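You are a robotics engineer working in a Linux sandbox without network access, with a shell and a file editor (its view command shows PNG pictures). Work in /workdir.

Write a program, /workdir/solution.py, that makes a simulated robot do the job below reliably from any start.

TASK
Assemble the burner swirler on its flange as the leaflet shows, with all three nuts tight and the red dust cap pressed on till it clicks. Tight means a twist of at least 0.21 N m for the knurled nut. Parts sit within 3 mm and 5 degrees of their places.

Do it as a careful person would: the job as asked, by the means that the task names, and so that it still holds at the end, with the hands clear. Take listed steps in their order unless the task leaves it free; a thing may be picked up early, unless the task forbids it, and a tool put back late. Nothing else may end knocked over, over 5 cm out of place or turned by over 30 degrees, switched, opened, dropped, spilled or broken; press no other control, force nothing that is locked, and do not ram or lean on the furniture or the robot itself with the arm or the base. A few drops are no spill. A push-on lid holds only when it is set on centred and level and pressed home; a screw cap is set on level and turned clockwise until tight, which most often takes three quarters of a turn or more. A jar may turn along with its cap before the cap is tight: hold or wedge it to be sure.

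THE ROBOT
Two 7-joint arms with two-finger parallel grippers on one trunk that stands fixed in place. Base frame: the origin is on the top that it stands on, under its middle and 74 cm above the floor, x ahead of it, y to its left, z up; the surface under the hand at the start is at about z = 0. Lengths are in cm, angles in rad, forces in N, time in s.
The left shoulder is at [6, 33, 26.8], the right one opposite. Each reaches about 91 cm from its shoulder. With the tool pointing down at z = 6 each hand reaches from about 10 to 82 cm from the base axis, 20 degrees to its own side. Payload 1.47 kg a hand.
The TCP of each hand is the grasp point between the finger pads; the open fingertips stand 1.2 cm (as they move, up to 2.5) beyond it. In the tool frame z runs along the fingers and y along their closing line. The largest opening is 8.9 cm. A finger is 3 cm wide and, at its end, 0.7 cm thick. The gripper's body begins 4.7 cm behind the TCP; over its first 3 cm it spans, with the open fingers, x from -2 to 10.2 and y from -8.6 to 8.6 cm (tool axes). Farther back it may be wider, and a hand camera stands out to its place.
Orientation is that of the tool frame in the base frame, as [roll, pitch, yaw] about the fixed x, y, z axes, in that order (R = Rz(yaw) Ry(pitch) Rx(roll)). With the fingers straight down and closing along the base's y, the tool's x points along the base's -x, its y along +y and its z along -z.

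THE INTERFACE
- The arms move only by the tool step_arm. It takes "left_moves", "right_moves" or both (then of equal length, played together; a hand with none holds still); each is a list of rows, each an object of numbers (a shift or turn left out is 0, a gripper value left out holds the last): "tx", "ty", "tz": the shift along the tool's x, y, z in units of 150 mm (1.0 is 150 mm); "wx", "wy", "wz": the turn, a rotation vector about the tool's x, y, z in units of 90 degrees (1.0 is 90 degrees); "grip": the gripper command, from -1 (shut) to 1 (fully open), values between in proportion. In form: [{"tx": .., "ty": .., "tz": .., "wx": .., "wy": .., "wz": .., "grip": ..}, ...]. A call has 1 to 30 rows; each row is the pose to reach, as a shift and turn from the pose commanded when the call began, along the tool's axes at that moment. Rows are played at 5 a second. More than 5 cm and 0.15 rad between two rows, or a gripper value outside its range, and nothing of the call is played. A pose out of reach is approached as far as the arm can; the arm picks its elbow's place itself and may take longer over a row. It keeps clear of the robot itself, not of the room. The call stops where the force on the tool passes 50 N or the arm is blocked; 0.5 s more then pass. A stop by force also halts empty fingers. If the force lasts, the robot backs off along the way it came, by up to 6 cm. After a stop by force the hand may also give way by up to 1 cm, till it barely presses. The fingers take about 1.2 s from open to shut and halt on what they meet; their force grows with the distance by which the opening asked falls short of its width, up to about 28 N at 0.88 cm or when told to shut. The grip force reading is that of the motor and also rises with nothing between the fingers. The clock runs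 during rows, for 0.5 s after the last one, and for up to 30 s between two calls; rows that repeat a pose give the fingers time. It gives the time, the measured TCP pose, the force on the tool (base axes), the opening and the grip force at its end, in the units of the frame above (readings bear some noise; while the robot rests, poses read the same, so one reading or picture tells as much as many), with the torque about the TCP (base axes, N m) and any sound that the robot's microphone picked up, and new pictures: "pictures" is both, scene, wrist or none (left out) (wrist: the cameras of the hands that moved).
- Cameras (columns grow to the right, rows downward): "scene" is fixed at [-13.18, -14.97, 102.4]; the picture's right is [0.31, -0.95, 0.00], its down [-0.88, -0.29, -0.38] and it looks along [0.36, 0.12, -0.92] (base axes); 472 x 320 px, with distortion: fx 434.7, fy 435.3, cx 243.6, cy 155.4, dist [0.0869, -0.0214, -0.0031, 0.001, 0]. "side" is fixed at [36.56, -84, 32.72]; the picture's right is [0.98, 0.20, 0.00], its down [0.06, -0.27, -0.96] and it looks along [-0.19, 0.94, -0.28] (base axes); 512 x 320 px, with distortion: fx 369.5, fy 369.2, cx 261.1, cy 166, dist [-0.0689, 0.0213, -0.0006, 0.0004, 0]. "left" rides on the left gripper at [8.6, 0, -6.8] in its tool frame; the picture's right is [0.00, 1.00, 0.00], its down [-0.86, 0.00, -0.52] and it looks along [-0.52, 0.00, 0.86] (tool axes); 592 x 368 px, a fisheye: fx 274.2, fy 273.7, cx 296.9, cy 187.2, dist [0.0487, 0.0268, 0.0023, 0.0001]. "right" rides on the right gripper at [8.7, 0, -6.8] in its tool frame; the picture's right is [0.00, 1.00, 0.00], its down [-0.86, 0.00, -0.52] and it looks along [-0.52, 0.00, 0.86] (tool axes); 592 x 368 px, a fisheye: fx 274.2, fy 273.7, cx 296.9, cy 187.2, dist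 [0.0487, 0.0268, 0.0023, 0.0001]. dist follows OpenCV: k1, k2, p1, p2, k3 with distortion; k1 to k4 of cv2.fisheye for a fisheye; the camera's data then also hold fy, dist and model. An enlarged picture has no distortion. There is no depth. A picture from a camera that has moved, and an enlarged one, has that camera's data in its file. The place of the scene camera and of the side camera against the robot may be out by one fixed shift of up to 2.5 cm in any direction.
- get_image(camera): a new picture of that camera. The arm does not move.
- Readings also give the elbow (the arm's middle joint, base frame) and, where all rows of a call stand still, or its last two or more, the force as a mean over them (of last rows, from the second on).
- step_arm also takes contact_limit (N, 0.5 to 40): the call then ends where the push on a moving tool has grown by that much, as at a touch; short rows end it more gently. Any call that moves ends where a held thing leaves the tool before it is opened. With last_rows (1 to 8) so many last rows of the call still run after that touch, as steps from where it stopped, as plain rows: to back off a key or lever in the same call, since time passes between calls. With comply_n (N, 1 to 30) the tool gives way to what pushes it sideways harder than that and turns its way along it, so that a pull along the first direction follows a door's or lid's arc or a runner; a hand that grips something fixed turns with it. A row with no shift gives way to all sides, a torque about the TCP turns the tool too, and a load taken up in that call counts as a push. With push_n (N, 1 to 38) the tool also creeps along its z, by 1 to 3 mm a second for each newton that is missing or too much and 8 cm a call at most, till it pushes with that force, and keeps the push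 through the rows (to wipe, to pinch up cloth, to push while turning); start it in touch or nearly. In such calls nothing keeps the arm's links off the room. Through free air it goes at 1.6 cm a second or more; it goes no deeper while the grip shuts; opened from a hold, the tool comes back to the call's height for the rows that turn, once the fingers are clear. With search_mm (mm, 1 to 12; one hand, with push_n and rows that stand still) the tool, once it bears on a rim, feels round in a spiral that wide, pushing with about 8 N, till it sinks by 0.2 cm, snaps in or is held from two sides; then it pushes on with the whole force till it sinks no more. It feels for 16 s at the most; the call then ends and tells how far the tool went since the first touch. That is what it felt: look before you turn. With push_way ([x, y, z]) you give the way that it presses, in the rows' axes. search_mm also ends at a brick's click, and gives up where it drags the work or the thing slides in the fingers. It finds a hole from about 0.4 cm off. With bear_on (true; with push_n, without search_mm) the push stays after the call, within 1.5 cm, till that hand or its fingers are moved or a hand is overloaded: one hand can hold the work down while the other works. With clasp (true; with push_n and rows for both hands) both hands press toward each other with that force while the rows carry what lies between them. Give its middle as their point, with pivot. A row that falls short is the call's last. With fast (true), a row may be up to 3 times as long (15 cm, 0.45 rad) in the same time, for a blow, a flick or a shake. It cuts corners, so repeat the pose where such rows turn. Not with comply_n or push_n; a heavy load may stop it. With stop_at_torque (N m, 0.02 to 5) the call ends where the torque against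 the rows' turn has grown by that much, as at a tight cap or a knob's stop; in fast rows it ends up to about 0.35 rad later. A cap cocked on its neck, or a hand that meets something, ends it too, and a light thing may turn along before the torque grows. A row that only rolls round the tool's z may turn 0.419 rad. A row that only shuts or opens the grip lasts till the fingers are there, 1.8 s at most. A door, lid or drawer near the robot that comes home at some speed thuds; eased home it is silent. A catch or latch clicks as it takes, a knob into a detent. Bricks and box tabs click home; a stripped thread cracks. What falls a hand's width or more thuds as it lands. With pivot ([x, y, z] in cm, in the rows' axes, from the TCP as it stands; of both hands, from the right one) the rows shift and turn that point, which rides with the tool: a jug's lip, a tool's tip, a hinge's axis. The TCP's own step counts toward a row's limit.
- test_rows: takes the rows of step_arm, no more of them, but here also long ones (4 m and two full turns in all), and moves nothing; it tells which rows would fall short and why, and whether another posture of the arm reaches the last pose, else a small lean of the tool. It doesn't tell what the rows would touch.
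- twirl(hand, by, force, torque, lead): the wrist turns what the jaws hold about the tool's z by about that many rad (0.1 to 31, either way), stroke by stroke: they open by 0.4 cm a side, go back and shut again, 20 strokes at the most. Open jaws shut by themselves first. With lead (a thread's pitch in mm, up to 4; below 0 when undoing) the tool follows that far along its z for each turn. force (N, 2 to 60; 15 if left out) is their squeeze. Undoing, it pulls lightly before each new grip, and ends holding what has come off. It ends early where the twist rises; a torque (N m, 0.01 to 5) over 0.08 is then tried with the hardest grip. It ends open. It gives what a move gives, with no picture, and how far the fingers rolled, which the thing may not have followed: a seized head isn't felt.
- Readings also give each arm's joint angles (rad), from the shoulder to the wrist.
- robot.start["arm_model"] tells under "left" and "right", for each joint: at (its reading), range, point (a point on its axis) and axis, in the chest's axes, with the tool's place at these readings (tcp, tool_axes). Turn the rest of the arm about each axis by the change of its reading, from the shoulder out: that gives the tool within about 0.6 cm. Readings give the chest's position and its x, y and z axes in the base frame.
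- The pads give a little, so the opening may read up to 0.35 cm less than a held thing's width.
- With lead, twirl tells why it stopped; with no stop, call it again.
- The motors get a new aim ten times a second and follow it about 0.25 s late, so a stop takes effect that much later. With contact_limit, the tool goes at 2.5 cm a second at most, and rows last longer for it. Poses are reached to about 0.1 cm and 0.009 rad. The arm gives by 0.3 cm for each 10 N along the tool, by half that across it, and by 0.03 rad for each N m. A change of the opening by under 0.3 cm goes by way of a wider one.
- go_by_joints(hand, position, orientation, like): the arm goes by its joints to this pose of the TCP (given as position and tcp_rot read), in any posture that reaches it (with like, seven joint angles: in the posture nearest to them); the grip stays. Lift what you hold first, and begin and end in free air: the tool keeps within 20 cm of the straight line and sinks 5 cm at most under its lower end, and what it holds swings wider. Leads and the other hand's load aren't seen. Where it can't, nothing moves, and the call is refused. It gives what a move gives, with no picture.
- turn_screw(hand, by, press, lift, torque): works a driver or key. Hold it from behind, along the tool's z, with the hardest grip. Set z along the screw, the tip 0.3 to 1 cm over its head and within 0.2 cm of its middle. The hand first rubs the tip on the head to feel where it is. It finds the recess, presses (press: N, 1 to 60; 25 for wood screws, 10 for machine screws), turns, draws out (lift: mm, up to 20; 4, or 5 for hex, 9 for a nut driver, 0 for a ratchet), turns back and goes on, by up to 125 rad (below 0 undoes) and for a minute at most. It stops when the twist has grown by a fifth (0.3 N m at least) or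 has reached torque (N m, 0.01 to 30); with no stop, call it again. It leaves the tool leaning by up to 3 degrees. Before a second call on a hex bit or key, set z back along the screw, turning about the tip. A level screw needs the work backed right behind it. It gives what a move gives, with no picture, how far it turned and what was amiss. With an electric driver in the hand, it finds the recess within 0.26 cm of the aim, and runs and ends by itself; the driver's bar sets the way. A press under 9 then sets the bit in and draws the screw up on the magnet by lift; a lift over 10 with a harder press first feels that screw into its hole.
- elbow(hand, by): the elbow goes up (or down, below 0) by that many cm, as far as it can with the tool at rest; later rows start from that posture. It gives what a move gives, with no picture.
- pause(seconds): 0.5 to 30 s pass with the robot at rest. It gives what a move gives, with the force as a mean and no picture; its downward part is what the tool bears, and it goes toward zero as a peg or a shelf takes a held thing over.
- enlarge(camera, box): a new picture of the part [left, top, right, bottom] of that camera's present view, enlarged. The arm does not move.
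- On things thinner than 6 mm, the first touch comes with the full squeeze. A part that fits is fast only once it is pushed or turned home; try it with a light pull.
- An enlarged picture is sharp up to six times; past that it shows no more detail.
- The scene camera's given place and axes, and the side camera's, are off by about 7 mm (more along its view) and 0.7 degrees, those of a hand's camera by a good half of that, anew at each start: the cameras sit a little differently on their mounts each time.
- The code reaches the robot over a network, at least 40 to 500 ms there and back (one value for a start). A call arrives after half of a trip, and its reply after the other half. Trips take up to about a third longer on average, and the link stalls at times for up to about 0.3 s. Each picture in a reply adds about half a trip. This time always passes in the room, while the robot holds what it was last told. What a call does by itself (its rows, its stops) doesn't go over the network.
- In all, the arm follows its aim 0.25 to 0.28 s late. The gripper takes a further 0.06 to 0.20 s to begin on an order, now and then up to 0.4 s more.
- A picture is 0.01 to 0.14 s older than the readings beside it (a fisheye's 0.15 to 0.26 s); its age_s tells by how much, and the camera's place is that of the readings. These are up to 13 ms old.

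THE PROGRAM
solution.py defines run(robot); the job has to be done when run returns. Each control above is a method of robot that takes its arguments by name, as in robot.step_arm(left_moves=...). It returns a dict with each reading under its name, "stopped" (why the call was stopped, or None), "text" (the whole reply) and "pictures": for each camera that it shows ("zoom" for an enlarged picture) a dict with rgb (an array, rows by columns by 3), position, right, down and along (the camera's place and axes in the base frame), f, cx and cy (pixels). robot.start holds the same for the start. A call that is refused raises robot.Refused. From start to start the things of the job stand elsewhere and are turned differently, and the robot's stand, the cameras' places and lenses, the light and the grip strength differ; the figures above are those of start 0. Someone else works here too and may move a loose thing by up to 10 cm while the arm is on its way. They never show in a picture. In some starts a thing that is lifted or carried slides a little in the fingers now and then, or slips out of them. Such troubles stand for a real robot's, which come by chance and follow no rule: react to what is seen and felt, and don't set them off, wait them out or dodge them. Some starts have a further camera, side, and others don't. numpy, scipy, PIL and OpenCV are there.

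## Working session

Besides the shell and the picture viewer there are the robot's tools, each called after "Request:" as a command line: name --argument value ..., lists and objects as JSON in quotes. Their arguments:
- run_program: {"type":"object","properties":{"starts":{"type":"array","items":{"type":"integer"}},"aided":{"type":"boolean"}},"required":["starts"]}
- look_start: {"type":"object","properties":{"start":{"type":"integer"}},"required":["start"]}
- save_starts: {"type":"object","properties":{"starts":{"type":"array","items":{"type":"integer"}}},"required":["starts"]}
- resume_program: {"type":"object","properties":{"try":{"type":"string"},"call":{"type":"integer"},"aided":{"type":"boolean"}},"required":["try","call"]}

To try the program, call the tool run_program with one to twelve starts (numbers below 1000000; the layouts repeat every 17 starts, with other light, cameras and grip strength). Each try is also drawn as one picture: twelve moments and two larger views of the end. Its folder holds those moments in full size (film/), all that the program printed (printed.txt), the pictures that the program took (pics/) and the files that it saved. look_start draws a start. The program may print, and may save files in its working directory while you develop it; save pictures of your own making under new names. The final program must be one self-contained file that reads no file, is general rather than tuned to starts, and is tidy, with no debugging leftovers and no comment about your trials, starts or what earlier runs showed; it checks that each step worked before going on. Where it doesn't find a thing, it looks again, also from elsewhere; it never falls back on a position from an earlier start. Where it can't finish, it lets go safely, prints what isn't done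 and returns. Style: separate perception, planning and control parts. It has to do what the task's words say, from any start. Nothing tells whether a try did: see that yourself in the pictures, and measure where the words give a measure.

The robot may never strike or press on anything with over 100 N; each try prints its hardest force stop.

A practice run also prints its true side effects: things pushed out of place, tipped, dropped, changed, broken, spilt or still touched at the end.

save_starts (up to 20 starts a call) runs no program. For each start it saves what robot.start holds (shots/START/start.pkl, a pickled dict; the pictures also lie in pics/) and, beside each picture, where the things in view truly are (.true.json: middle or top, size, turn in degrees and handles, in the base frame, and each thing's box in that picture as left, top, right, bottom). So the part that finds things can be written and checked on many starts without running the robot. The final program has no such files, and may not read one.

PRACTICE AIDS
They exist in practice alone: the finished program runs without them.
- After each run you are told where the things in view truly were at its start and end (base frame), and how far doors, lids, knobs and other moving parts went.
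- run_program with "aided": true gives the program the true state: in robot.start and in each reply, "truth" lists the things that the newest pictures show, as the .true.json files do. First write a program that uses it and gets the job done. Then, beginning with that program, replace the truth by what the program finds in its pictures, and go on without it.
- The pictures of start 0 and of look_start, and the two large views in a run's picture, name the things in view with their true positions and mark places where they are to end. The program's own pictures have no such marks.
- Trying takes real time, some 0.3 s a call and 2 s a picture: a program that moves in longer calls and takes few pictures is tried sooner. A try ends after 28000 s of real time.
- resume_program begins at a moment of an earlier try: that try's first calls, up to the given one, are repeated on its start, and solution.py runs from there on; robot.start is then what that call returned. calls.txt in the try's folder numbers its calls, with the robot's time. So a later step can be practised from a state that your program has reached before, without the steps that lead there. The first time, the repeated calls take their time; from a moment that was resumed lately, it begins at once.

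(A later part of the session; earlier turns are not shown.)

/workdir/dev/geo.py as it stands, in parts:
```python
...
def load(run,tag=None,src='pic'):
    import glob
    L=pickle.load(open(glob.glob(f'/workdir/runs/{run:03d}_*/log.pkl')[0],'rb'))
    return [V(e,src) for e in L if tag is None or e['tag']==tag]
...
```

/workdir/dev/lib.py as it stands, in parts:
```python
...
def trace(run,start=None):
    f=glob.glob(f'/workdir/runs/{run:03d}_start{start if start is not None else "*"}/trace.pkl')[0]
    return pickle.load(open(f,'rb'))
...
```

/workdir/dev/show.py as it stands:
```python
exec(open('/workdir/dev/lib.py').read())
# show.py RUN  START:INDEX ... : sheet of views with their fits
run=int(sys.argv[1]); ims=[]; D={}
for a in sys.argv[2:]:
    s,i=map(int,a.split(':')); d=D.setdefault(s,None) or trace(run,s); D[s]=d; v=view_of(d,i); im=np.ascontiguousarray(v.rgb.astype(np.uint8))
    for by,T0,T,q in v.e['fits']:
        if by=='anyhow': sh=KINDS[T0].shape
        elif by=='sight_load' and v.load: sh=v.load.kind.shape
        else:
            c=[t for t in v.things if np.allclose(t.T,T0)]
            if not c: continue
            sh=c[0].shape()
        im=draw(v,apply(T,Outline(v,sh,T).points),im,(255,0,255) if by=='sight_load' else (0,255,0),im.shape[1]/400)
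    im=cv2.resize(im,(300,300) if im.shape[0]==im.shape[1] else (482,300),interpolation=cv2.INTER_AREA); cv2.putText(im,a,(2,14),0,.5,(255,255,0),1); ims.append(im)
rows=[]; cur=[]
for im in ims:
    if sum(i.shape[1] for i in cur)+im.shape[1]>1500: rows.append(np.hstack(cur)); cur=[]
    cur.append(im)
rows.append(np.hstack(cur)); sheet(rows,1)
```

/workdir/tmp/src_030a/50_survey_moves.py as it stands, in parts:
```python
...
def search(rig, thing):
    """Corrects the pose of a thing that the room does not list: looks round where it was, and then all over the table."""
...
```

View /workdir/tmp/a.png

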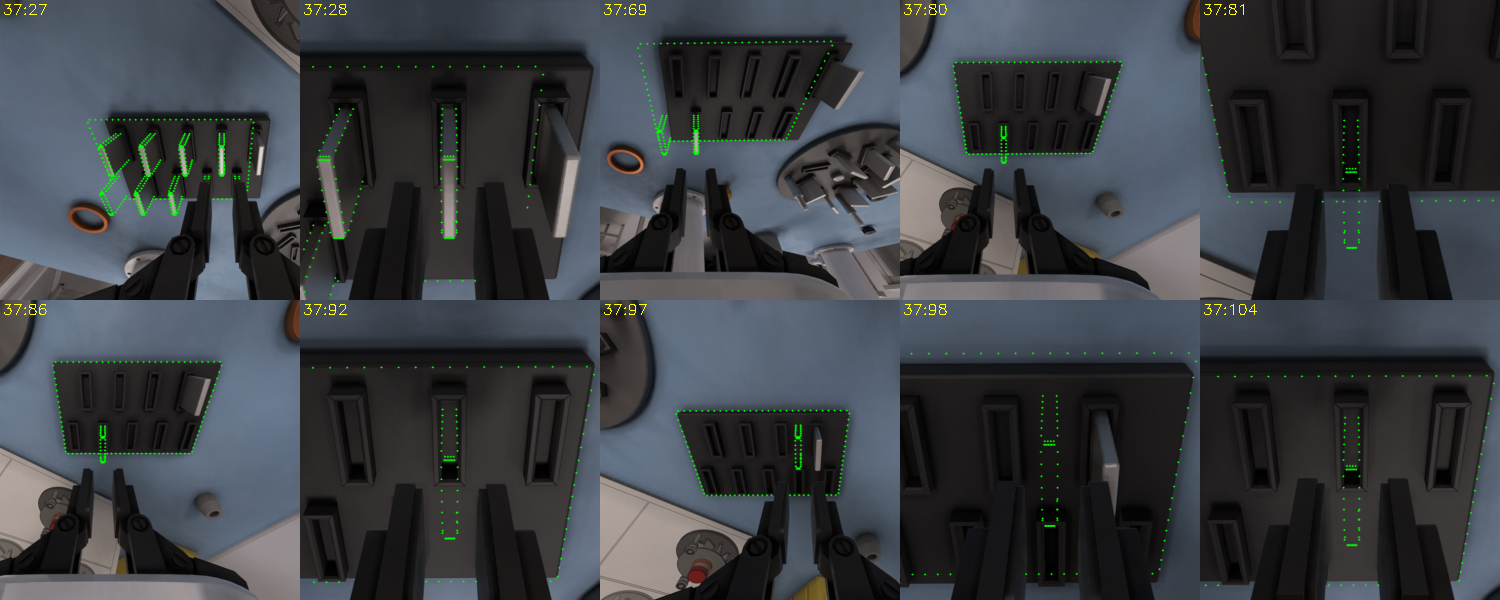

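```bash
cd /workdir; cat src/25_survey.py; grep -n "def trace" -A14 dev/lib.py | head -40; head -8 runs/030_start37/trace.txt | cut -c1-300
```

```text
# ======================================================================
# Perception, from above: the table, what stands in the way, and where the parts are
# ======================================================================

ENOUGH_DETAIL = 5.0     # pixels per cm


def blueness(rgb):
    return (rgb[..., 2] - rgb[..., 0]) / (rgb[..., 2] + rgb[..., 0] + 20)


def table_blueness(views):
    """The table's top is the bluest large area in a camera's pictures."""
    bins = np.arange(-0.3, 0.6, 0.005)
    counts = np.histogram([blueness(view.rgb) for view in views], bins)[0]
    shares = ndimage.gaussian_filter1d(counts / counts.sum(), 2)
    return bins[np.nonzero((shares == ndimage.maximum_filter1d(shares, 7)) & (shares > 0.01))[0][-1]]


def local_mean(values, mask, blur):
    small = np.dstack([values * mask[..., None], mask])
    small = cv2.resize(small, None, fx=0.25, fy=0.25, interpolation=cv2.INTER_AREA)
    small = cv2.GaussianBlur(small, (0, 0), blur / 4) + 0.01 * cv2.GaussianBlur(small, (0, 0), blur) + 1e-6
    return cv2.resize(small[..., :-1] / small[..., -1:], mask.shape[::-1])


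def colour_masks(view):
    """Where a wide picture shows bare table and each colour of the parts, judged against the table nearby."""
    rgb = cv2.GaussianBlur(view.rgb, (0, 0), 0.7) + 2
    bare = np.abs(blueness(rgb) - view.camera.blue) < 0.06
    for blur in (40, 16):
        relative = rgb / local_mean(rgb, bare.astype(np.float32), blur)
        light = relative.mean(2)
        bare &= light > 0.68
    warmth = np.log(relative[..., 0] / relative[..., 2]) - 0.36     # 0 for grey
    yellow = np.log(relative[..., 1] / relative[..., 2]) - 0.16
    warm, plain = warmth > 0.25, ~bare & (warmth < 0.25) & (warmth > -0.28)
    pale = np.clip((light - 0.4) / 0.25, 0, 1)
    return {"bare": bare, "red": warm & (yellow < 0.15 * warmth), "brass": warm & (yellow > 0.53 * warmth),
            "copper": warm & (yellow > 0.12 * warmth) & (yellow < 0.58 * warmth),
            "grey": plain * pale, "black": plain * np.clip((0.8 - light) / 0.25, 0, 1)}


def unscreened(view):
    """Where the picture does not show the robot itself."""
    mask = np.ones(view.rgb.shape[:2], np.uint8)
    middles = apply(inverse(view.eye()), view.robot[:, :3])
    for middle, pixel, radius in zip(middles, view.lens.project(middles), view.robot[:, 3]):
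        distance = np.linalg.norm(middle)
        if middle[2] > 0.25 * distance and distance > radius + 2:
            size = view.lens.focal[0] * np.arcsin(min(1.0, (radius + 8 / distance) / distance))
            cv2.circle(mask, tuple(pixel.astype(int)), int(size), 0, -1)
    return mask > 0


def detail_at(points, eye, lens, screens):
    """How many pixels come to a cm of the table at each point; 0 where it is hidden or seen too flatly."""
    ray = eye - points
    distance = np.linalg.norm(ray, axis=-1)
    steep = np.maximum(ray[..., 2] / distance, 0)
    hidden = screens.hides(points.reshape(-1, 3), eye).reshape(steep.shape)
    return lens.focal[0] * np.sqrt(steep) / distance * (steep > 0.42) * ~hidden


class TopView:
    """A level area as some wide views show it together. T is the pose of its corner."""

    def __init__(self, views, T, size, cell, screens=None):
        self.views, self.T, self.cell, self.screens = views, T, cell, screens or Shape()
        self.shape = tuple(4 * int(np.ceil(length / cell / 4)) for length in size)
        self.cells = self.place(np.moveaxis(np.indices(self.shape), 0, -1))
        self.masks = [{"free": unscreened(view), **colour_masks(view)} for view in views]
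        bare, self.details = self.layers("bare", 0.0)
        self.detail = self.details.max(0)
        self.bare = (bare * (self.details > 0.4 * self.detail)).max(0)

    def place(self, index, z=0.0):
        index = np.asarray(index, float)
        return apply(self.T, np.concatenate([self.cell * index, np.full(index.shape[:-1] + (1,), z)], -1))

    def layers(self, colour, z):
        """Each view's mask of a colour laid on the level z, and that view's detail there."""
        coarse = self.place(4 * np.moveaxis(np.indices(np.array(self.shape) // 4), 0, -1) + 1.5, z)
        layers = []
        for view, masks in zip(self.views, self.masks):
            detail = detail_at(coarse, view.eye()[:3, 3], view.lens, self.screens)
            fine = cv2.resize(np.dstack([view.pixels(coarse), detail]).astype(np.float32), self.shape[::-1])
            image = np.dstack([masks[colour], masks["free"]]).astype(np.float32)
            laid = cv2.remap(image, fine[..., :2].copy(), None, cv2.INTER_LINEAR)
            layers.append((laid[..., 0], fine[..., 2] * (laid[..., 1] > 0.99)))
        return np.moveaxis(np.array(layers), 1, 0)

    def table(self):
        """The pose of a corner of the table's top, and its size."""
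        bare = cv2.morphologyEx((self.bare > 0.5).astype(np.uint8), cv2.MORPH_OPEN, np.ones((5, 5)))
        _, labels, stats, _ = cv2.connectedComponentsWithStats(bare)
        cells = self.cells[labels == 1 + stats[1:, cv2.CC_STAT_AREA].argmax()]
        middle, size, degrees = cv2.minAreaRect(cells[:, :2].astype(np.float32))
        return standing(*middle, 0, np.radians(degrees)) @ standing(-size[0] / 2, -size[1] / 2), np.array(size)

    def match(self, kind):
        """At each cell: how well a kind's footprint is covered, has its colour and is ringed by bare table; at which yaw."""
        def mean(image, mask):
            return cv2.filter2D(image, -1, (mask / mask.sum()).astype(np.float32), borderType=cv2.BORDER_CONSTANT)

        steps = span(kind.radius + 2, self.cell)
        points = np.stack(np.meshgrid(steps, steps, [0.0], indexing="ij"), -1)[:, :, 0]
        best, best_yaw = np.zeros(self.shape, np.float32), np.zeros(self.shape)
        for yaw in np.arange(0, PI, 0.7 / kind.radius) if kind.oblong else [0.0]:
            gap = kind.footprint(points @ about(2, yaw))
            covered, ringed = mean(1 - self.bare, gap < 0), mean(self.bare, (gap > 0.6) & (gap < 1.4))
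            score = covered ** 4 * ringed
            if kind.colour:
                shares, details = self.layers(kind.colour, 0.55 * kind.height)
                share = (shares * details ** 4).sum(0) / ((details ** 4).sum(0) + 1e-6)
                score = mean(share, gap < 0) ** 2 * np.minimum(2.5 * covered, 1) * np.clip(2.5 * ringed - 1.3, 0, 1)
            best_yaw[score > best] = yaw
            best = np.maximum(best, score)
        return best, best_yaw

    def find(self, kind, count, known=()):
        """Up to count things of a kind, other than those known. Small ones are not sought at large, unknown ones."""
        score, yaw = self.match(kind)
        if kind.colour:
            score[self.clutter(known) < kind.radius + 2.5] = 0
        found = []
        while len(found) < count:
            for thing in [*known, *found]:
                score[thing.kind.footprint(apply(inverse(thing.T), self.cells)) < 0.5 * min(kind.radius, 3)] = 0
                score[np.linalg.norm(self.cells - thing.T[:3, 3], axis=-1) < thing.kind.hole + 1] = 0
                if thing.kind is COVER and thing in known:
                    score[thing.solid().distance(self.cells) < 0.5] = 0
            index = np.unravel_index(score.argmax(), self.shape)
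            if score[index] < (0.15 if kind.colour else 0.35):
                break
            found.append(Thing(kind, standing(*self.place(index), yaw_of(self.T) + yaw[index])))
        return found

    def best_view(self, thing):
        near = np.linalg.norm(self.cells - thing.T[:3, 3], axis=-1) < thing.kind.radius
        return self.views[self.details[:, near].mean(1).argmax()]

    def orient(self, thing):
        """Finds how a thing that is not round is turned; of turns that look alike, the least is taken."""
        kind, view = thing.kind, self.best_view(thing)
        starts, turn = ((0, PI), 0.12) if kind.oblong else ((0,), kind.period / 2)
        thing.T = max((locate(view, thing.shape(), thing.T @ standing(0, 0, 0, yaw), 1.2, turn) for yaw in starts),
                      key=lambda fit: fit[1])[0]

    def wanting(self, screens):
        """Points of the table, 3 cm apart, that no view shows well enough, and how much detail they lack."""
        step = int(3 / self.cell)
        points, detail = self.cells[::step, ::step], self.detail[::step, ::step]
        wanted = (detail < ENOUGH_DETAIL) & (screens.distance(points) > 1.5)
        return points[wanted], ENOUGH_DETAIL - detail[wanted]

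    def clutter(self, known):
        """At each cell, the distance to the large covered areas that the known things do not account for."""
        covered = (self.bare < 0.5) & (self.detail > 0)
        for thing in known:
            covered &= thing.kind.footprint(apply(inverse(thing.T), self.cells)) > 1.5
        square = np.ones((int(7 / self.cell) | 1,) * 2)
        covered = cv2.morphologyEx(covered.astype(np.uint8), cv2.MORPH_OPEN, square)
        return np.minimum(cv2.distanceTransform(1 - covered, cv2.DIST_L2, 5), 99 / self.cell) * self.cell


def surroundings(table, size):
    """Walls along the table's edges ahead of the robot and to its left; something low some way beyond the others."""
    solids, middle = Shape(), table @ standing(*size / 2)
    for quarter in range(4):
        edge = middle @ standing(0, 0, 0, quarter * PI / 2) @ standing(size[quarter % 2] / 2, 0)
        away, height = (0, 200) if abs(wrap(yaw_of(edge) - PI / 5)) < PI / 2 else (12, 15)
        solids += block(100, 400, -50, height).at(edge @ standing(50 + away, 0))
    return solids


def map_room(views, feet, wanted, known=()):
    """The room as wide views show it, with up to so many more things of each wanted kind; and its top view.

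    feet: where the robot itself stands on the table."""
    table, size = TopView(views, standing(-45, -85), (160, 200), 0.6).table()
    leaflets = TopView(views, table, size, 0.6).find(LEAFLET, 1)
    for leaflet in leaflets:
        leaflet.T = leaflet.T @ standing(0, 0, 0, PI * (leaflet.T[:2, 0] @ leaflet.T[:2, 3] < 0))
    screens = sum((leaflet.solid() for leaflet in leaflets), Shape())
    top = TopView(views, table, size, 0.3, screens)
    things = list(known)
    for kind, count in wanted:
        things += top.find(kind, count, things + leaflets + feet)
    clutter = ndimage.zoom(top.clutter(things + leaflets + feet), top.cell, order=1)
    return Room(table, size, surroundings(table, size) + screens, clutter, things), top
64:def trace(run,start=None):
65-    f=glob.glob(f'/workdir/runs/{run:03d}_start{start if start is not None else "*"}/trace.pkl')[0]
66-    return pickle.load(open(f,'rb'))
67-def things_of(l): return [Thing(KINDS[n],T,[(KINDS[k],p) for k,p in c]) for n,T,c in l]
68-def view_of(d,i):
69-    e=d['log'][i]; st=d['start']; h=e['hand']
70-    cam=Camera(st['pictures'][h],readtool(st,h)); cam.mount=e['mount']; cam.blue=e['blue']
71-    pic=dict(e['pic']); pic['rgb']=cv2.imdecode(pic['jpg'],1)[:,:,::-1]
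72-    v=View(pic,cam,e['tool'],e['opening'],e['robot']); v.e=e; v.things=things_of(e['things']); v.load=e['load'] and Thing(KINDS[e['load'][0]],e['load'][1]); return v
73-def overlay(v,load=True):
74-    im=np.ascontiguousarray(v.rgb.astype(np.uint8))
75-    for by,T0,T,q in v.e['fits']:
76-        if by=='sight_load': sh=v.load.kind.shape
77-        else:
78-            c=[t for t in v.things if np.allclose(t.T,T0)]
  81.2 calibrated q=0.91 [30.44 15.81]
  81.2 calibrated q=0.91 [30.44 15.81]
 130.2 calibrated q=0.93 [30.45 15.82]
 130.2 calibrated q=0.93 [30.45 15.82]
 186.1   see #22 orient/survey q=0.88 d=[-0.01  0.09  0.  ] yaw -0.570 lean 0.000
 186.1   see #7 orient/survey q=0.83 d=[-1.17  1.29  0.  ] yaw 0.015 lean 0.000
 186.1   see #7 orient/survey q=0.82 d=[-0.23 -0.23  0.  ] yaw 0.015 lean 0.000
 186.1 survey [('flange', [30.4, 15.8]), ('cover', [43.5, -8.7]), ('holder', [30.6, 40.2]), ('cap', [40.2, -36.4]), ('ring', [14.1, 47.6]), ('nozzle', [16.5, 29.0]), ('cone', [37.2, 59.6]), ('nut', [50.1, -31.9]), ('nut', [22.5, -19.3]), ('nut', [31.5, 1.7])]
```

```bash
cd /workdir; for s in 36 40 35 41 42; do echo "-- $s"; grep -B3 "FAILED-RAISED the flange" runs/030_start$s/trace.txt | grep -v FAILED | grep "see #" | tail -4 | cut -c1-120; done
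```

```text
-- 36
1727.0   see #204 sight_load/sight q=0.91 d=[-0.01 -0.   -0.01] yaw 0.001 lean 0.003
1727.0   see #204 sight/line_up q=0.00 d=[0. 0. 0.] yaw 0.000 lean 0.000
1790.7   see #211 sight_load/sight q=0.53 d=[ 0.03 -0.    0.04] yaw 0.000 lean 0.004
1790.7   see #211 sight/line_up q=0.00 d=[0. 0. 0.] yaw 0.000 lean 0.000
-- 40
1503.4   see #138 sight/come_down q=0.68 d=[-0.08 -0.04  0.  ] yaw -0.008 lean 0.000
1507.4   see #139 sight/come_down q=0.44 d=[0.29 0.47 0.  ] yaw 0.000 lean 0.000
1541.6   see #144 sight/come_down q=0.69 d=[-0.07  0.04  0.  ] yaw -0.007 lean 0.000
1546.4   see #145 sight/come_down q=0.50 d=[0.38 0.33 0.  ] yaw 0.000 lean 0.000
-- 35
1279.9   see #129 sight/line_up q=0.73 d=[0.02 0.16 0.  ] yaw -0.018 lean 0.000
1283.4   see #130 sight_load/sight q=0.81 d=[-0.    0.01 -0.02] yaw 0.001 lean 0.004
1283.4   see #130 sight/line_up q=0.00 d=[0. 0. 0.] yaw 0.000 lean 0.000
-- 41
 856.2   see #110 take/fetch q=0.96 d=[-0.02 -0.04  0.  ] yaw 0.000 lean 0.000
 862.2   see #111 sight_load/sight q=0.52 d=[-0.01 -0.01 -0.06] yaw -0.000 lean 0.016
 862.2   see #111 sight/line_up q=0.48 d=[0.01 0.   0.  ] yaw -0.002 lean 0.000
-- 42
1311.1   see #140 sight/line_up q=0.00 d=[0. 0. 0.] yaw 0.000 lean 0.000
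1341.5   see #145 sight/line_up q=0.83 d=[-0.09  0.05  0.  ] yaw -0.015 lean 0.000
1345.0   see #146 sight_load/sight q=0.91 d=[ 0.01 -0.   -0.  ] yaw -0.001 lean 0.009
1345.0   see #146 sight/line_up q=0.00 d=[0. 0. 0.] yaw 0.000 lean 0.000
```

```bash
cd /workdir; python3 dev/show.py 30 36:203 36:204 36:211 40:138 40:139 40:145 35:129 35:130 41:111 42:146 >/dev/null; grep -B2 -A6 "does not show clearly" runs/030_start39/trace.txt | cut -c1-150 | head -14
```

```text
 663.6   see #96 sight_load/sight q=0.16 d=[-0.01  0.52  0.  ] yaw 0.119 lean 0.005
 663.6   see #96 sight_load/sight q=0.49 d=[ 0.02  0.04 -1.54] yaw -0.007 lean 0.012
 663.6 FAILED-RAISED the cover does not show clearly in the fingers ['sight_load', 'sight', 'line_up', 'put']
 663.6 == set down: left at [ 45.89 -19.48  -0.4 ] lean 0 pitch -0 heading 30 cost 1.4 call 430
 669.6   see #97 sight_load/set_down q=0.17 d=[-0.31  0.63  0.  ] yaw 0.098 lean 0.002
 669.6   see #97 sight_load/set_down q=0.51 d=[ 0.    0.03 -1.53] yaw 0.009 lean 0.008
 679.8   set_down by -3.00 limit 3 -> stop [ 45.94 -19.26   5.22] F [-0.2  0.8 -1.5]
 704.5   EXAMINED cover #[98, 99, 100, 101] near [ 45.89 -19.48   1.58] q=1.00 at [ 45.82 -19.35   1.98] lean 0 truth [ 44.8 -19.8   2. ] 0
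 704.5 == cover: right at [ 45.82 -19.35   0.  ] lean 0 pitch -0 heading -6 cost 1.0 call 451
```

View /workdir/tmp/a.png

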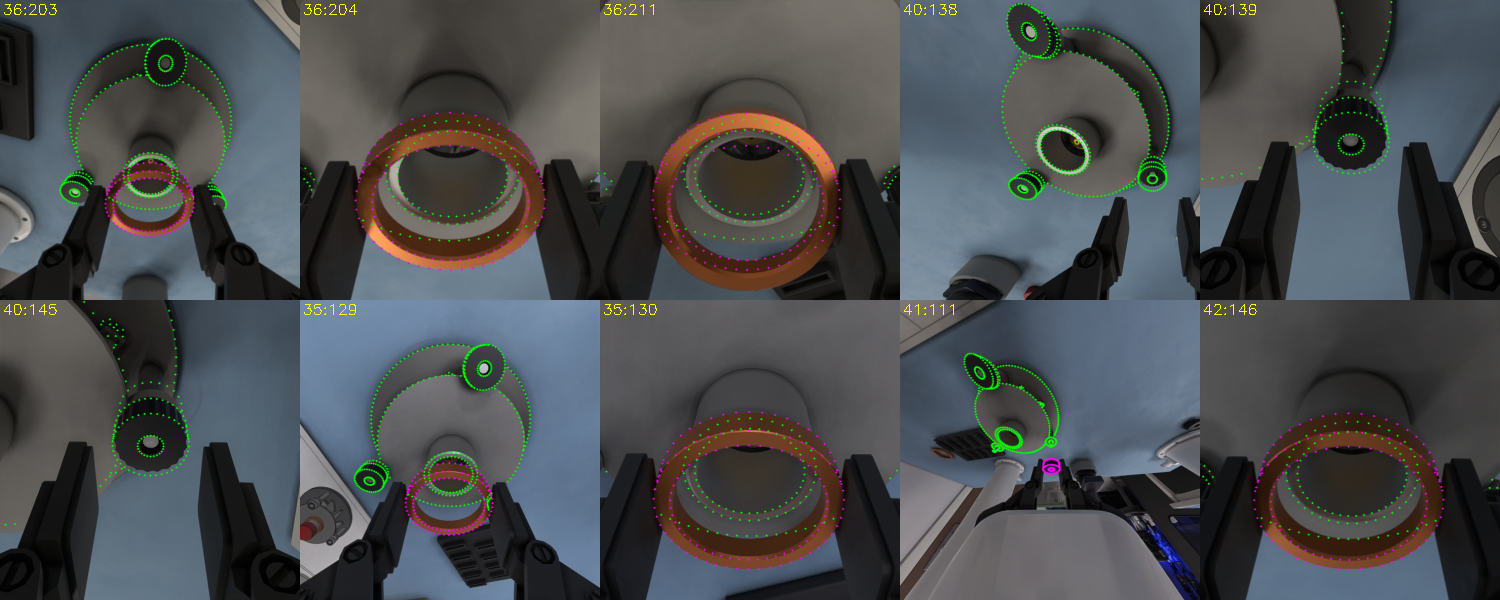

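```bash
cd /workdir; awk '/== tighten/{n++} n==3' runs/030_start40/trace.txt | head -42 | cut -c1-130; echo; grep -B8 -A3 "STOPPED" runs/030_start42/trace.txt | cut -c1-200
```

```text
1231.8 == tighten roll 1.6: right at [42.25 11.24  6.45] lean 0 pitch 0 heading -1 cost 0.9 call 759
1237.5   see #136 sight/come_down q=0.87 d=[ 0.05 -0.02  0.  ] yaw 0.000 lean 0.000
1241.5   see #137 sight/come_down q=0.83 d=[ 0.05 -0.03  0.  ] yaw 0.000 lean 0.000
1241.5   centred [-0.   -0.    2.18] calls 0
1244.0   come_down by -2.18 limit 5 -> ok [42.33 11.22  9.43] F [-0.5  0.6  1. ]
1251.5   stroke 3.28/0.41 lim 0.14 turned 3.28  [42.3  11.14  8.57] F [-0.4 -2.5  2.6] M 0.04 w 2.76
1259.9   stroke 3.28/0.41 lim 0.15 turned 3.29  [42.31 11.23  8.6 ] F [-1.6 -1.1  2.5] M 0.04 w 2.75
1268.1   stroke 3.28/0.41 lim 0.16 turned 3.28  [42.31 11.19  8.57] F [-0.4 -1.   2.8] M 0.00 w 2.82
1276.2   stroke 3.28/0.41 lim 0.12 turned 3.29  [42.31 11.21  8.55] F [-1.  -0.6  0.5] M -0.04 w 2.75
1284.6   stroke 3.28/0.41 lim 0.14 turned 3.28  [42.31 11.2   8.58] F [-0.9 -1.3  2.9] M 0.06 w 2.75
1292.8   stroke 3.28/0.41 lim 0.12 turned 3.28  [42.31 11.19  8.58] F [ 0.5 -0.5  2.8] M 0.05 w 2.78
1301.0   stroke 3.28/0.41 lim 0.12 turned 3.28  [42.3  11.2   8.54] F [-0.3 -0.9  0.1] M 0.01 w 2.74
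1309.3   stroke 3.28/0.41 lim 0.12 turned 3.28  [42.32 11.17  8.59] F [2.7 1.5 1.9] M -0.01 w 2.81
1317.3   stroke 3.28/0.41 lim 0.14 turned 3.29  [42.31 11.22  8.66] F [-0.5 -1.1  3.4] M 0.03 w 2.80
1326.5   stroke 3.28/0.41 lim 0.12 turned 3.28  [42.3  11.24  8.56] F [-0.4  0.9  0.2] M -0.03 w 2.75
1335.0   stroke 3.28/0.41 lim 0.14 turned 3.29  [42.33 11.2   8.54] F [-2.3 -3.1  3.2] M 0.00 w 2.83
1343.3   stroke 3.28/0.41 lim 0.13 turned 1.86 STOP [42.21 11.23  8.56] F [-1.4  0.8  0.7] M -0.08 w 2.77
1350.1   stroke 1.64/0.41 lim 0.00 turned 1.64  [42.34 11.2   8.62] F [ 1.3 -0.8  1.2] M 0.02 w 2.79
1356.7   stroke 1.64/0.41 lim 0.00 turned 1.64  [42.37 11.2   8.58] F [-0.9  0.2  0.2] M 0.17 w 2.82
1369.3   stroke 0.60/0.03 lim 0.23 turned 0.60  [42.35 11.24  8.69] F [-0.2 -0.7  0.2] M 0.11 w 2.79
1375.5   stroke 1.64/0.41 lim 0.00 turned 1.64  [42.41 11.18  8.7 ] F [ 0.3 -0.2  2.3] M 0.12 w 2.79
1382.1   stroke 1.64/0.41 lim 0.00 turned 1.63  [42.42 11.21  8.64] F [0.3 0.  1. ] M 0.13 w 2.78
1394.5   stroke 0.60/0.03 lim 0.23 turned 0.60  [42.32 11.25  8.64] F [-0.2 -0.5 -0.2] M 0.11 w 2.80
1400.8   stroke 1.64/0.41 lim 0.00 turned 1.64  [42.45 11.19  8.58] F [ 1.3 -0.3  0.3] M 0.13 w 2.79
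1407.9   stroke 1.64/0.41 lim 0.00 turned 1.64  [42.38 11.2   8.61] F [0.5 0.3 0.5] M 0.12 w 2.80
1421.6   stroke 0.60/0.03 lim 0.26 turned 0.60  [42.3  11.19  8.64] F [-0.3  0.5  0. ] M 0.09 w 2.78
1427.9   stroke 1.64/0.41 lim 0.00 turned 1.64  [42.38 11.18  8.67] F [ 0.5  0.1 -0.3] M 0.14 w 2.79
1434.8   stroke 1.64/0.41 lim 0.00 turned 1.64  [42.42 11.17  8.66] F [-0.7 -1.9  1.2] M 0.11 w 2.79
1446.6   stroke 0.60/0.03 lim 0.23 turned 0.60  [42.33 11.2   8.66] F [-2.8 -1.2  1.3] M 0.11 w 2.81
1452.8   stroke 1.64/0.41 lim 0.00 turned 1.63  [42.36 11.17  8.65] F [-0.3 -0.9  0.8] M 0.17 w 2.79
1460.1   stroke 1.64/0.41 lim 0.00 turned 1.64  [42.41 11.16  8.66] F [ 1.1 -0.3  0.2] M 0.14 w 2.79
1472.2   stroke 0.60/0.03 lim 0.23 turned 0.60  [42.3  11.2   8.66] F [ 0.6  0.5 -0.4] M 0.14 w 2.80
1478.2   stroke 1.64/0.41 lim 0.00 turned 1.63  [42.35 11.15  8.61] F [-1.9 -1.1  0.4] M 0.23 w 2.75
1485.1   stroke 1.64/0.41 lim 0.00 turned 1.64  [42.33 11.14  8.64] F [-1.5  0.2  0.4] M 0.23 w 2.76
1496.6   stroke 0.60/0.03 lim 0.23 turned 0.60  [42.3  11.19  8.66] F [ 0.2 -0.2 -0.1] M 0.09 w 2.79
1498.1 FAILED-RAISED the nut does not bear the twist that is asked for ['tighten', 'fit_one', 'assemble', 'run']

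 238.2   shut 0.49 25.7
 239.4   see #35 take/fetch q=0.77 d=[-0.   -0.02  0.  ] yaw -0.012 lean 0.000
 245.6   see #36 sight_load/sight q=0.85 d=[-0.01  0.01 -0.05] yaw 0.003 lean 0.012
 245.6   see #36 sight/line_up q=0.77 d=[-0.03  0.03  0.  ] yaw 0.002 lean 0.000
 251.9   see #37 sight_load/sight q=0.99 d=[ 0.01  0.   -0.  ] yaw -0.010 lean 0.010
 251.9   see #37 sight/line_up q=0.88 d=[-0.01  0.01  0.  ] yaw 0.000 lean 0.000
 255.2   centred [-0.01 -0.02  1.17] calls 3
 257.2   push_home by -1.27 limit 5 -> stop [34.75 17.1   5.97] F [0.4 0.  0.4]
 260.5 STOPPED step_arm stopped in row 3 (left hand): it sank and bears again, or is held from two sides; the commanded pose is now the measured one
 260.5   felt (2, 9) [34.75 17.11  5.41] [-0.2  0.7  0.7] stopped in row 3 (left hand): it sank and bears again, or is held from two sides; the commanded pose is now the measured one [('the left tool 
 261.7   home over -0.09 off [-0.05 -0.02] F [ 0.9 -0.2  0.3] w 0.49
 266.0   see #38 check_seated/put q=0.98 d=[ 0.06 -0.03 -0.11] yaw -0.001 lean 0.017
--
 391.9   shut 0.44 26.9
 393.0   see #59 take/fetch q=0.70 d=[-0.01  0.09  0.  ] yaw -0.012 lean 0.000
 398.6   see #60 sight_load/sight q=0.84 d=[-0.   -0.06 -0.08] yaw 0.001 lean 0.009
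 398.6   see #60 sight/line_up q=0.83 d=[ 0.11 -0.04  0.  ] yaw -0.002 lean 0.000
 404.8   see #61 sight_load/sight q=0.94 d=[ 0.01 -0.03  0.06] yaw -0.009 lean 0.005
 404.8   see #61 sight/line_up q=0.73 d=[-0.04  0.04  0.  ] yaw 0.000 lean 0.000
 407.2   centred [0.03 0.03 1.2 ] calls 2
 409.2   push_home by -1.30 limit 5 -> stop [37.16  8.49  6.01] F [-0.6  0.   0.3]
 413.0 STOPPED step_arm stopped in row 3 (left hand): it sank and bears again, or is held from two sides; the commanded pose is now the measured one
 413.0   felt (2, 9) [37.    8.52  5.47] [-0.4 -0.6  0.9] stopped in row 3 (left hand): it sank and bears again, or is held from two sides; the commanded pose is now the measured one [('the left tool 
 414.1   home over -0.02 off [-0.06  0.01] F [ 0.3 -0.2  0.6] w 0.44
 418.1   see #62 check_seated/put q=0.94 d=[-0.04  0.04  0.19] yaw 0.001 lean 0.052
--
 718.2   see #106 sight_load/sight q=0.49 d=[ 0.03 -0.03  0.  ] yaw 0.004 lean 0.002
 718.2   see #106 sight_load/sight q=0.80 d=[ 0.   -0.02  0.11] yaw -0.004 lean 0.002
 718.2   see #106 sight/line_up q=0.67 d=[ 0.15 -0.19  0.  ] yaw -0.027 lean 0.000
 722.6   see #107 sight_load/sight q=0.80 d=[ 0. -0.  0.] yaw 0.000 lean 0.005
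 722.6   see #107 sight_load/sight q=0.82 d=[ 0.   -0.01 -0.  ] yaw -0.000 lean 0.005
 722.6   see #107 sight/line_up q=0.78 d=[-0.01 -0.03  0.  ] yaw -0.001 lean 0.000
 722.6   centred [-0.05 -0.    2.59] calls 0
 725.4   push_home by -2.69 limit 5 -> stop [38.42 13.42 10.52] F [ 0.2  0.2 -1.7]
 729.6 STOPPED step_arm stopped in row 3 (left hand): it sank and bears again, or is held from two sides; the commanded pose is now the measured one
 729.6   felt (2, 9) [38.4  13.51  8.48] [-0.8 -0.1 -1.8] stopped in row 3 (left hand): it sank and bears again, or is held from two sides; the commanded pose is now the measured one [('the left tool 
 730.8   home over 0.01 off [-0.03  0.11] F [ 1.1  0.2 -2.2] w 4.4
 734.4   see #108 check_seated/put q=0.88 d=[-0.04  0.07  0.02] yaw 0.013 lean 0.004
--
 752.3   shut 2.78 27.5
 753.5   see #111 take/fetch q=0.89 d=[ 0.1  -0.03  0.  ] yaw 0.000 lean 0.000
 759.3   see #112 sight_load/sight q=0.86 d=[ 0.   -0.    0.01] yaw 0.000 lean 0.008
 759.3   see #112 sight/line_up q=0.74 d=[-0.06  0.01  0.  ] yaw 0.016 lean 0.000
 763.5   see #113 sight_load/sight q=0.88 d=[-0.01 -0.03  0.04] yaw 0.000 lean 0.001
 763.5   see #113 sight/line_up q=0.83 d=[0.06 0.05 0.  ] yaw 0.000 lean 0.000
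 766.0   centred [-0.01  0.04  1.25] calls 2
 767.8   push_home by -1.35 limit 5 -> stop [30.74 15.54  9.79] F [0.7 0.5 0.3]
 774.2 STOPPED step_arm stopped in row 3 (left hand): it sank and bears again, or is held from two sides; the commanded pose is now the measured one
 774.2   felt (2, 9) [30.65 15.61  9.27] [0.2 0.8 1.2] stopped in row 3 (left hand): it sank and bears again, or is held from two sides; the commanded pose is now the measured one [('the left tool wen
 775.4   home over -0.14 off [-0.05  0.04] F [ 0.2 -0.4 -0.5] w 2.78
 779.0   see #114 check_seated/put q=0.98 d=[-0.09 -0.   -0.11] yaw -0.000 lean 0.008
--
1368.6   see #147 orient/search q=0.71 d=[-0.06  0.05  0.  ] yaw 0.010 lean 0.000
1368.6   FOUND flange [38.38 13.46  3.5 ]
1377.8   see #151 sight_load/sight q=0.87 d=[-0.01  0.01 -0.02] yaw 0.001 lean 0.002
1377.8   see #151 sight/line_up q=0.78 d=[0.04 0.08 0.  ] yaw -0.012 lean 0.000
1381.3   see #152 sight_load/sight q=0.95 d=[0.01 0.   0.03] yaw 0.001 lean 0.015
1381.3   see #152 sight/line_up q=0.71 d=[0.36 0.2  0.  ] yaw 0.000 lean 0.000
1384.7   centred [-0.09 -0.03  4.15] calls 3
1386.5   push_home by -4.25 limit 5 -> stop [38.74 13.66 11.26] F [ 0.1  0.6 -0.7]
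1390.6 STOPPED step_arm stopped in row 3 (left hand): it sank and bears again, or is held from two sides; the commanded pose is now the measured one
1390.6   felt (2, 9) [38.65 13.74 10.57] [ 0.8 -0.2  0.8] stopped in row 3 (left hand): it sank and bears again, or is held from two sides; the commanded pose is now the measured one [('the left tool 
1409.0   felt (4, 9) [38.29 14.1  10.17] [-2.7  3.9 14.2] None [('the left tool went since the first touch', [-0.37, 0.36, -0.4])]
1410.2   NOT HOME over 2.34 off [-0.5   0.36] F [-2.7  3.9 13.3] w 5.57
--
1469.5   see #162 sight/line_up q=0.75 d=[-0.67  0.21  0.  ] yaw 0.001 lean 0.000
1473.0   see #163 sight_load/sight q=0.91 d=[-0.01 -0.    0.  ] yaw -0.001 lean 0.005
1473.0   see #163 sight/line_up q=0.94 d=[-0.02  0.03  0.  ] yaw 0.000 lean 0.000
1475.5   centred [-0.05 -0.03  3.97] calls 2
1480.4   push_home by -4.07 limit 5 -> ok [38.09 13.94  7.87] F [ 1.  -1.1  1. ]
1481.5   home over 0.06 off [ 0.   -0.03] F [ 0.6 -1.  -0.1] w 5.56
1485.5   see #164 check_seated/put q=1.00 d=[ 0.05 -0.08  0.04] yaw 0.000 lean 0.004
1485.5 == dust cap: left at [ -4.63 -11.83   0.  ] lean 0 pitch 0 heading -90 cost 2.8 call 949
1498.9 STOPPED go_by_joints stopped (right hand): the arm was blocked (arm near the robot's body); the commanded pose is now the measured one
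1498.9 FAILED-RAISED the right arm was stopped: stopped (right hand): the arm was blocked (arm near the robot's body); the commanded pose is now the measured one ['swing', 'follow_route', 'make_way', 
1500.0 == dust cap: left at [ -4.63 -11.83   0.  ] lean 0 pitch 0 heading -90 cost 2.8 call 953
1507.6   see #165 sight/come_down q=1.00 d=[ 0.29 -0.17  0.  ] yaw 0.000 lean 0.000
```

```bash
cd /workdir; grep -B14 -A12 "does not sit" runs/030_start50/trace.txt | cut -c1-170
```

```text
 285.5   see #40 sight/come_down q=0.98 d=[ 0.01 -0.03  0.  ] yaw 0.000 lean 0.000
 288.0   centred [-0.08  0.07  2.96] calls 2
 290.5   come_down by -2.96 limit 5 -> ok [40.59 22.73  5.69] F [-0.3  0.   0. ]
 291.8   shut 0.49 26.5
 292.9   see #41 take/fetch q=0.79 d=[-0.34  0.37  0.  ] yaw -0.015 lean 0.000
 301.3   see #42 sight_load/sight q=0.87 d=[ 0.11 -0.03 -0.74] yaw 0.003 lean 0.047
 301.3   see #42 sight/line_up q=0.84 d=[ 0.05 -0.05  0.  ] yaw -0.002 lean 0.000
 307.5   see #43 sight_load/sight q=0.83 d=[-0.01 -0.05 -0.03] yaw -0.013 lean 0.012
 307.5   see #43 sight/line_up q=0.91 d=[-0.02 -0.04  0.  ] yaw 0.000 lean 0.000
 307.5   centred [-0.02  0.03  1.21] calls 0
 310.4   push_home by -1.31 limit 5 -> stop [22.57 14.31  6.29] F [-0.1 -0.6  1. ]
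 311.6   home over 0.02 off [-0.08  0.1 ] F [ 0.  -1.2  0.2] w 0.49
 315.5   see #44 check_seated/put q=0.97 d=[ 0.45 -0.03  0.3 ] yaw 0.003 lean 0.231
 339.3   EXAMINED vane #[45, 46, 47, 48] near [21.86 14.32  3.  ] q=0.92 at [21.89 14.37  3.32] lean 15 truth [21.9 14.4  3.3] 15
 339.3 FAILED-RAISED the vane does not sit in its place ['__init__', 'check_seated', 'put', 'fit_one']
 339.3 == vane: right at [22.39 14.31  1.39] lean 15 pitch -15 heading 174 cost 1.0 call 199
 363.2   see #49 sight/come_down q=1.00 d=[0.   0.01 0.  ] yaw -0.011 lean 0.254
 367.4   see #50 sight/come_down q=0.98 d=[-0.01  0.01  0.  ] yaw -0.001 lean 0.254
 367.4   centred [-0.06  0.03  3.12] calls 0
 370.3   come_down by -3.12 limit 5 -> ok [21.24 14.48  5.6 ] F [ 0.2  0.2 -0.5]
 371.6   shut 0.48 26.3
 372.8   see #51 take/fetch q=0.79 d=[-0.06  0.08  0.  ] yaw 0.007 lean 0.254
 378.1   see #52 sight_load/sight q=0.90 d=[ 0.04 -0.03 -0.04] yaw 0.002 lean 0.007
 378.1   see #52 sight/line_up q=0.87 d=[0.03 0.05 0.  ] yaw 0.005 lean 0.000
 384.4   see #53 sight_load/sight q=1.00 d=[ 0.02 -0.    0.  ] yaw -0.001 lean 0.006
 384.4   see #53 sight/line_up q=0.83 d=[-0.05 -0.    0.  ] yaw 0.000 lean 0.000
 387.9   centred [-0.05 -0.01  1.26] calls 3
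```

```bash
cd /workdir; cat > dev/nuts.py <<'EOF'
import glob,re,sys
for f in sorted(glob.glob(f'/workdir/runs/{int(sys.argv[1]):03d}_*/trace.txt')):
    s=f.split('start')[1].split('/')[0]; cur=None; out=[]; force={}
    for l in open(f):
        if '== tighten' in l: cur=[l.split()[5][0]+l.split()[4][:3],0]; out.append(cur)
        m=re.search(r'stroke ([\d.]+)/([\d.]+) lim ([\d.]+) turned (-?[\d.]+) (STOP)?.*M (-?[\d.]+)',l)
        if m:
            a,st,lim,t,stop,M=m.groups()
            if float(lim)>0 and float(st)>.1:
                cur[1]+=float(t)
                if stop: cur.append('S')
            elif float(st)>.1: cur.append('%d'%round(100*float(M)))
            else: cur.append('[%s%d/%d]'%('+' if stop else '-',round(100*float(t)),round(100*float(lim))))
        m=re.search(r'shut (2\.[678]\d*) ([\d.]+)',l)
        if m: force=m.group(2)
    for c in out: print(s,'F',force,c[0],'%.1f'%c[1],*c[2:])
EOF
python3 dev/nuts.py 30
```

```text
34 F 28.0 l1.6 38.1 S 6 3 [+24/24]
34 F 28.0 r1.6 37.9 S 25 22 [+7/23]
34 F 28.0 r1.2 38.1 S -2 13 [+26/23]
35 F 28.0 l1.6 38.0 S 26 28 [+2/25]
35 F 28.0 l1.6 37.9 S 28 27 [+0/24]
35 F 28.0 r1.6 37.9 S 21 17 [+1/23]
36 F 27.7 r1.6 37.9 S 10 13 [+20/23]
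36 F 27.7 l1.6 37.9 S 26 24 [+3/23]
36 F 27.7 r1.6 38.0 S 8 6 [-59/23] 11 13 [+22/23]
39 F 28.2 l1.6 37.9 S 15 23 [+1/24]
39 F 28.2 l1.6 38.0 S 14 16 [+17/32]
39 F 28.2 r1.6 37.9 S 19 17 [+1/27]
40 F 20.8 r1.6 38.0 S 15 17 [+15/23]
40 F 20.8 l1.6 37.9 S 17 17 [+34/23]
40 F 20.8 r1.6 38.0 S 2 17 [-60/23] 12 13 [-60/23] 13 12 [-60/26] 14 11 [-60/23] 17 14 [-60/23] 23 23 [-60/23]
40 F 20.8 r1.6 0.0
40 F 20.8 r1.6 0.0
40 F 20.8 r1.6 0.0 S 24 18 [+46/23]
41 F 26.8 l1.6 38.1 S 20 22 [+7/23]
41 F 26.8 r1.6 37.9 S 17 20 [+15/23]
41 F 26.8 r1.6 38.2 S 2 11 [+24/25]
42 F 27.4 l1.6 38.0 S 21 27 [+6/23]
42 F 27.4 r1.6 37.9 S 34 23 [+2/23]
42 F 27.4 r1.6 37.9 S 6 15 [+17/23]
44 F 27.6 l1.6 38.0 S 24 31 [+3/23]
44 F 27.6 l1.6 37.9 S 16 11 [+17/24]
44 F 27.6 r1.6 38.0 S 15 4 [+27/29]
45 F 28.0 l1.6 37.8 S 12 13 [+15/23]
45 F 28.0 r1.6 38.0 S 14 18 [+3/23]
45 F 28.0 r1.6 37.9 S 21 12 [+12/27]
47 F 21.5 l1.6 37.9 S 7 11 [-59/28] 16 18 [+36/23]
47 F 21.5 l1.6 38.0 S 14 14 [-59/26] 4 7 [+20/23]
47 F 21.5 r1.6 38.1 S 8 5 [-59/25] 11 5 [-59/29] 17 3 [-60/23] 15 12 [+35/23]
50 F 27.8 l1.6 37.9 S 15 13 [+17/23]
50 F 27.8 r1.6 37.9 S 15 4 [+17/26]
50 F 27.8 r1.6 37.9 S 24 21 [+1/23]
```

```bash
cd /workdir; grep -l "probe" dev/*.py; ls dev; cat > dev/nutturn.py <<'EOF'
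exec(open('/workdir/dev/lib.py').read())
run=int(sys.argv[1])
for f in sorted(glob.glob(f'/workdir/runs/{run:03d}_*/trace.pkl')):
    d=pickle.load(open(f,'rb')); s=f.split('start')[1].split('/')[0]; H={}
    for e in d['log']:
        F=[t for t in e['truth'] or [] if 'flange' in t['name']]
        for t in e['truth'] or []:
            if 'nut' in t['name'] and t['centre'][2]>6 and t['centre'][2]<7.4 and F and np.hypot(*(np.array(t['centre'])-F[0]['centre'])[:2])<8.3:
                k=round(np.degrees(np.arctan2(*(np.array(t['centre'])-F[0]['centre'])[1::-1]))/25)
                v=(t['centre'][2],round(t['yaw']-F[0]['yaw'],1))
                if not H.setdefault(k,[]) or H[k][-1]!=v: H[k].append(v)
    for k,h in H.items():
        a=[v for v in h if v[0]>7]; b=[v for v in h if v[0]<6.6]
        if a and b: print(s,k,'set on',a[-1],'then',[round((a[-1][1]-v[1]+180)%360-180,1) for v in b][:6])
EOF
python3 dev/nutturn.py 30
```

```text
dev/f_probe.py
__pycache__
base.py
brief.sh
build.py
cases.py
drops.py
ed.py
exp.py
f_bound.py
f_cal.py
f_drops.py
f_probe.py
f_reach.py
f_short.py
f_spill.py
f_survey.py
f_trace.py
fake.py
geo.py
kin.py
lib.py
nuts.py
resume.py
shapefit.py
sheet.py
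show.py
t2.py
t3.py
t4.py
t5.py
t_bound.py
t_bound2.py
t_cal.py
t_cases.py
t_detour.py
t_job.py
t_knock.py
t_loose.py
t_places.py
t_plan.py
t_reach.py
t_reach2.py
t_reach3.py
t_reach4.py
t_refused.py
t_regrasp.py
t_rough.py
t_route.py
t_sight.py
34 -3 set on (7.2, 12.0) then [20.0, 21.0, 20.0]
34 7 set on (7.2, -245.0) then [22.0]
35 3 set on (7.2, 6.0) then [24.0]
35 -2 set on (7.2, -23.0) then [23.0]
36 -4 set on (7.2, -123.0) then [25.0]
36 6 set on (7.2, -289.0) then [28.0]
39 -2 set on (7.2, -249.0) then [26.0]
39 7 set on (7.2, 23.0) then [24.0]
40 3 set on (7.2, 207.0) then [20.0, 19.0]
40 -2 set on (7.2, -26.0) then [24.0, 25.0]
41 -5 set on (7.2, 249.0) then [21.0]
41 5 set on (7.2, 54.0) then [21.0]
42 -3 set on (7.2, -84.0) then [20.0]
42 2 set on (7.2, 118.0) then [22.0]
44 -4 set on (7.2, 22.0) then [21.0, 20.0]
44 6 set on (7.2, -79.0) then [23.0]
45 3 set on (7.2, 310.0) then [23.0]
45 -7 set on (7.2, -21.0) then [27.0]
47 3 set on (7.2, 230.0) then [21.0]
47 -7 set on (7.2, 270.0) then [25.0]
50 -2 set on (7.2, 232.0) then [25.0]
50 -6 set on (7.2, 12.0) then [24.0]
```

```bash
cd /workdir; cat dev/f_probe.py; grep -h -i -A6 "probe" runs/025_start15/trace.txt | head -30 | cut -c1-200; ls runs | tr '\n' ' ' | cut -c1-1500
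```

```text
_roll=Hand.roll; _probed=[]
def _nut_yaw(h):
    r=h.rig.robot.get_image(camera='scene'); r2=h.rig.robot.get_image(camera=h.name)
    return [t['yaw'] for t in list(r.get('truth',[]))+list(r2.get('truth',[])) if 'nut' in t['name'] and np.linalg.norm(np.array(t['centre'][:2])-h.aim[:2,3])<1][:1]
def _probe(h,angle,step=0.41,sink=0.0,**k):
    if step<0.1 and not _probed and _nut_yaw(h):
        _probed.append(1); out=[('y',_nut_yaw(h))]
        h.grip(NUT.width+RELEASE); _roll(h,1.0); h.grip(0)
        for i in range(14):
            _roll(h,-0.06); out.append((round(float(h.reading('moment')[2]),2),_nut_yaw(h)))
        open('probe.txt','w').write(str(out))
    return _roll(h,angle,step,sink,**k)
Hand.roll=_probe
002_start0 003_start15 004_start15 005_start15 006_start15 007_start15 008_start15 009_start15 010_start15 011_start15 012_start15 013_start15 014_start15 015_start15 016_start6 017_start0 017_start1 017_start10 017_start11 017_start12 017_start2 017_start3 017_start4 017_start5 017_start7 017_start8 017_start9 018_start13 018_start14 018_start15 018_start16 018_start17 018_start19 018_start23 018_start33 019_start0 019_start16 019_start19 019_start6 020_start16 020_start19 021_start15 022_start15 023_start1 023_start15 023_start4 024_start0 024_start1 024_start10 024_start13 024_start2 024_start3 024_start5 024_start7 025_start0 025_start11 025_start12 025_start14 025_start15 025_start16 025_start2 025_start4 025_start6 025_start7 025_start8 025_start9 026_start18 026_start20 026_start21 026_start22 026_start24 026_start26 026_start27 026_start28 026_start29 026_start30 026_start31 026_start32 027_start0 027_start1 027_start10 027_start11 027_start16 027_start2 027_start3 027_start5 027_start6 027_start7 028_start12 028_start15 028_start4 028_start5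 028_start6 028_start9 029_start15 030_start34 030_start35 030_start36 030_start37 030_start39 030_start40 030_start41 030_start42 030_start44 030_start45 030_start47 030_start50 
```

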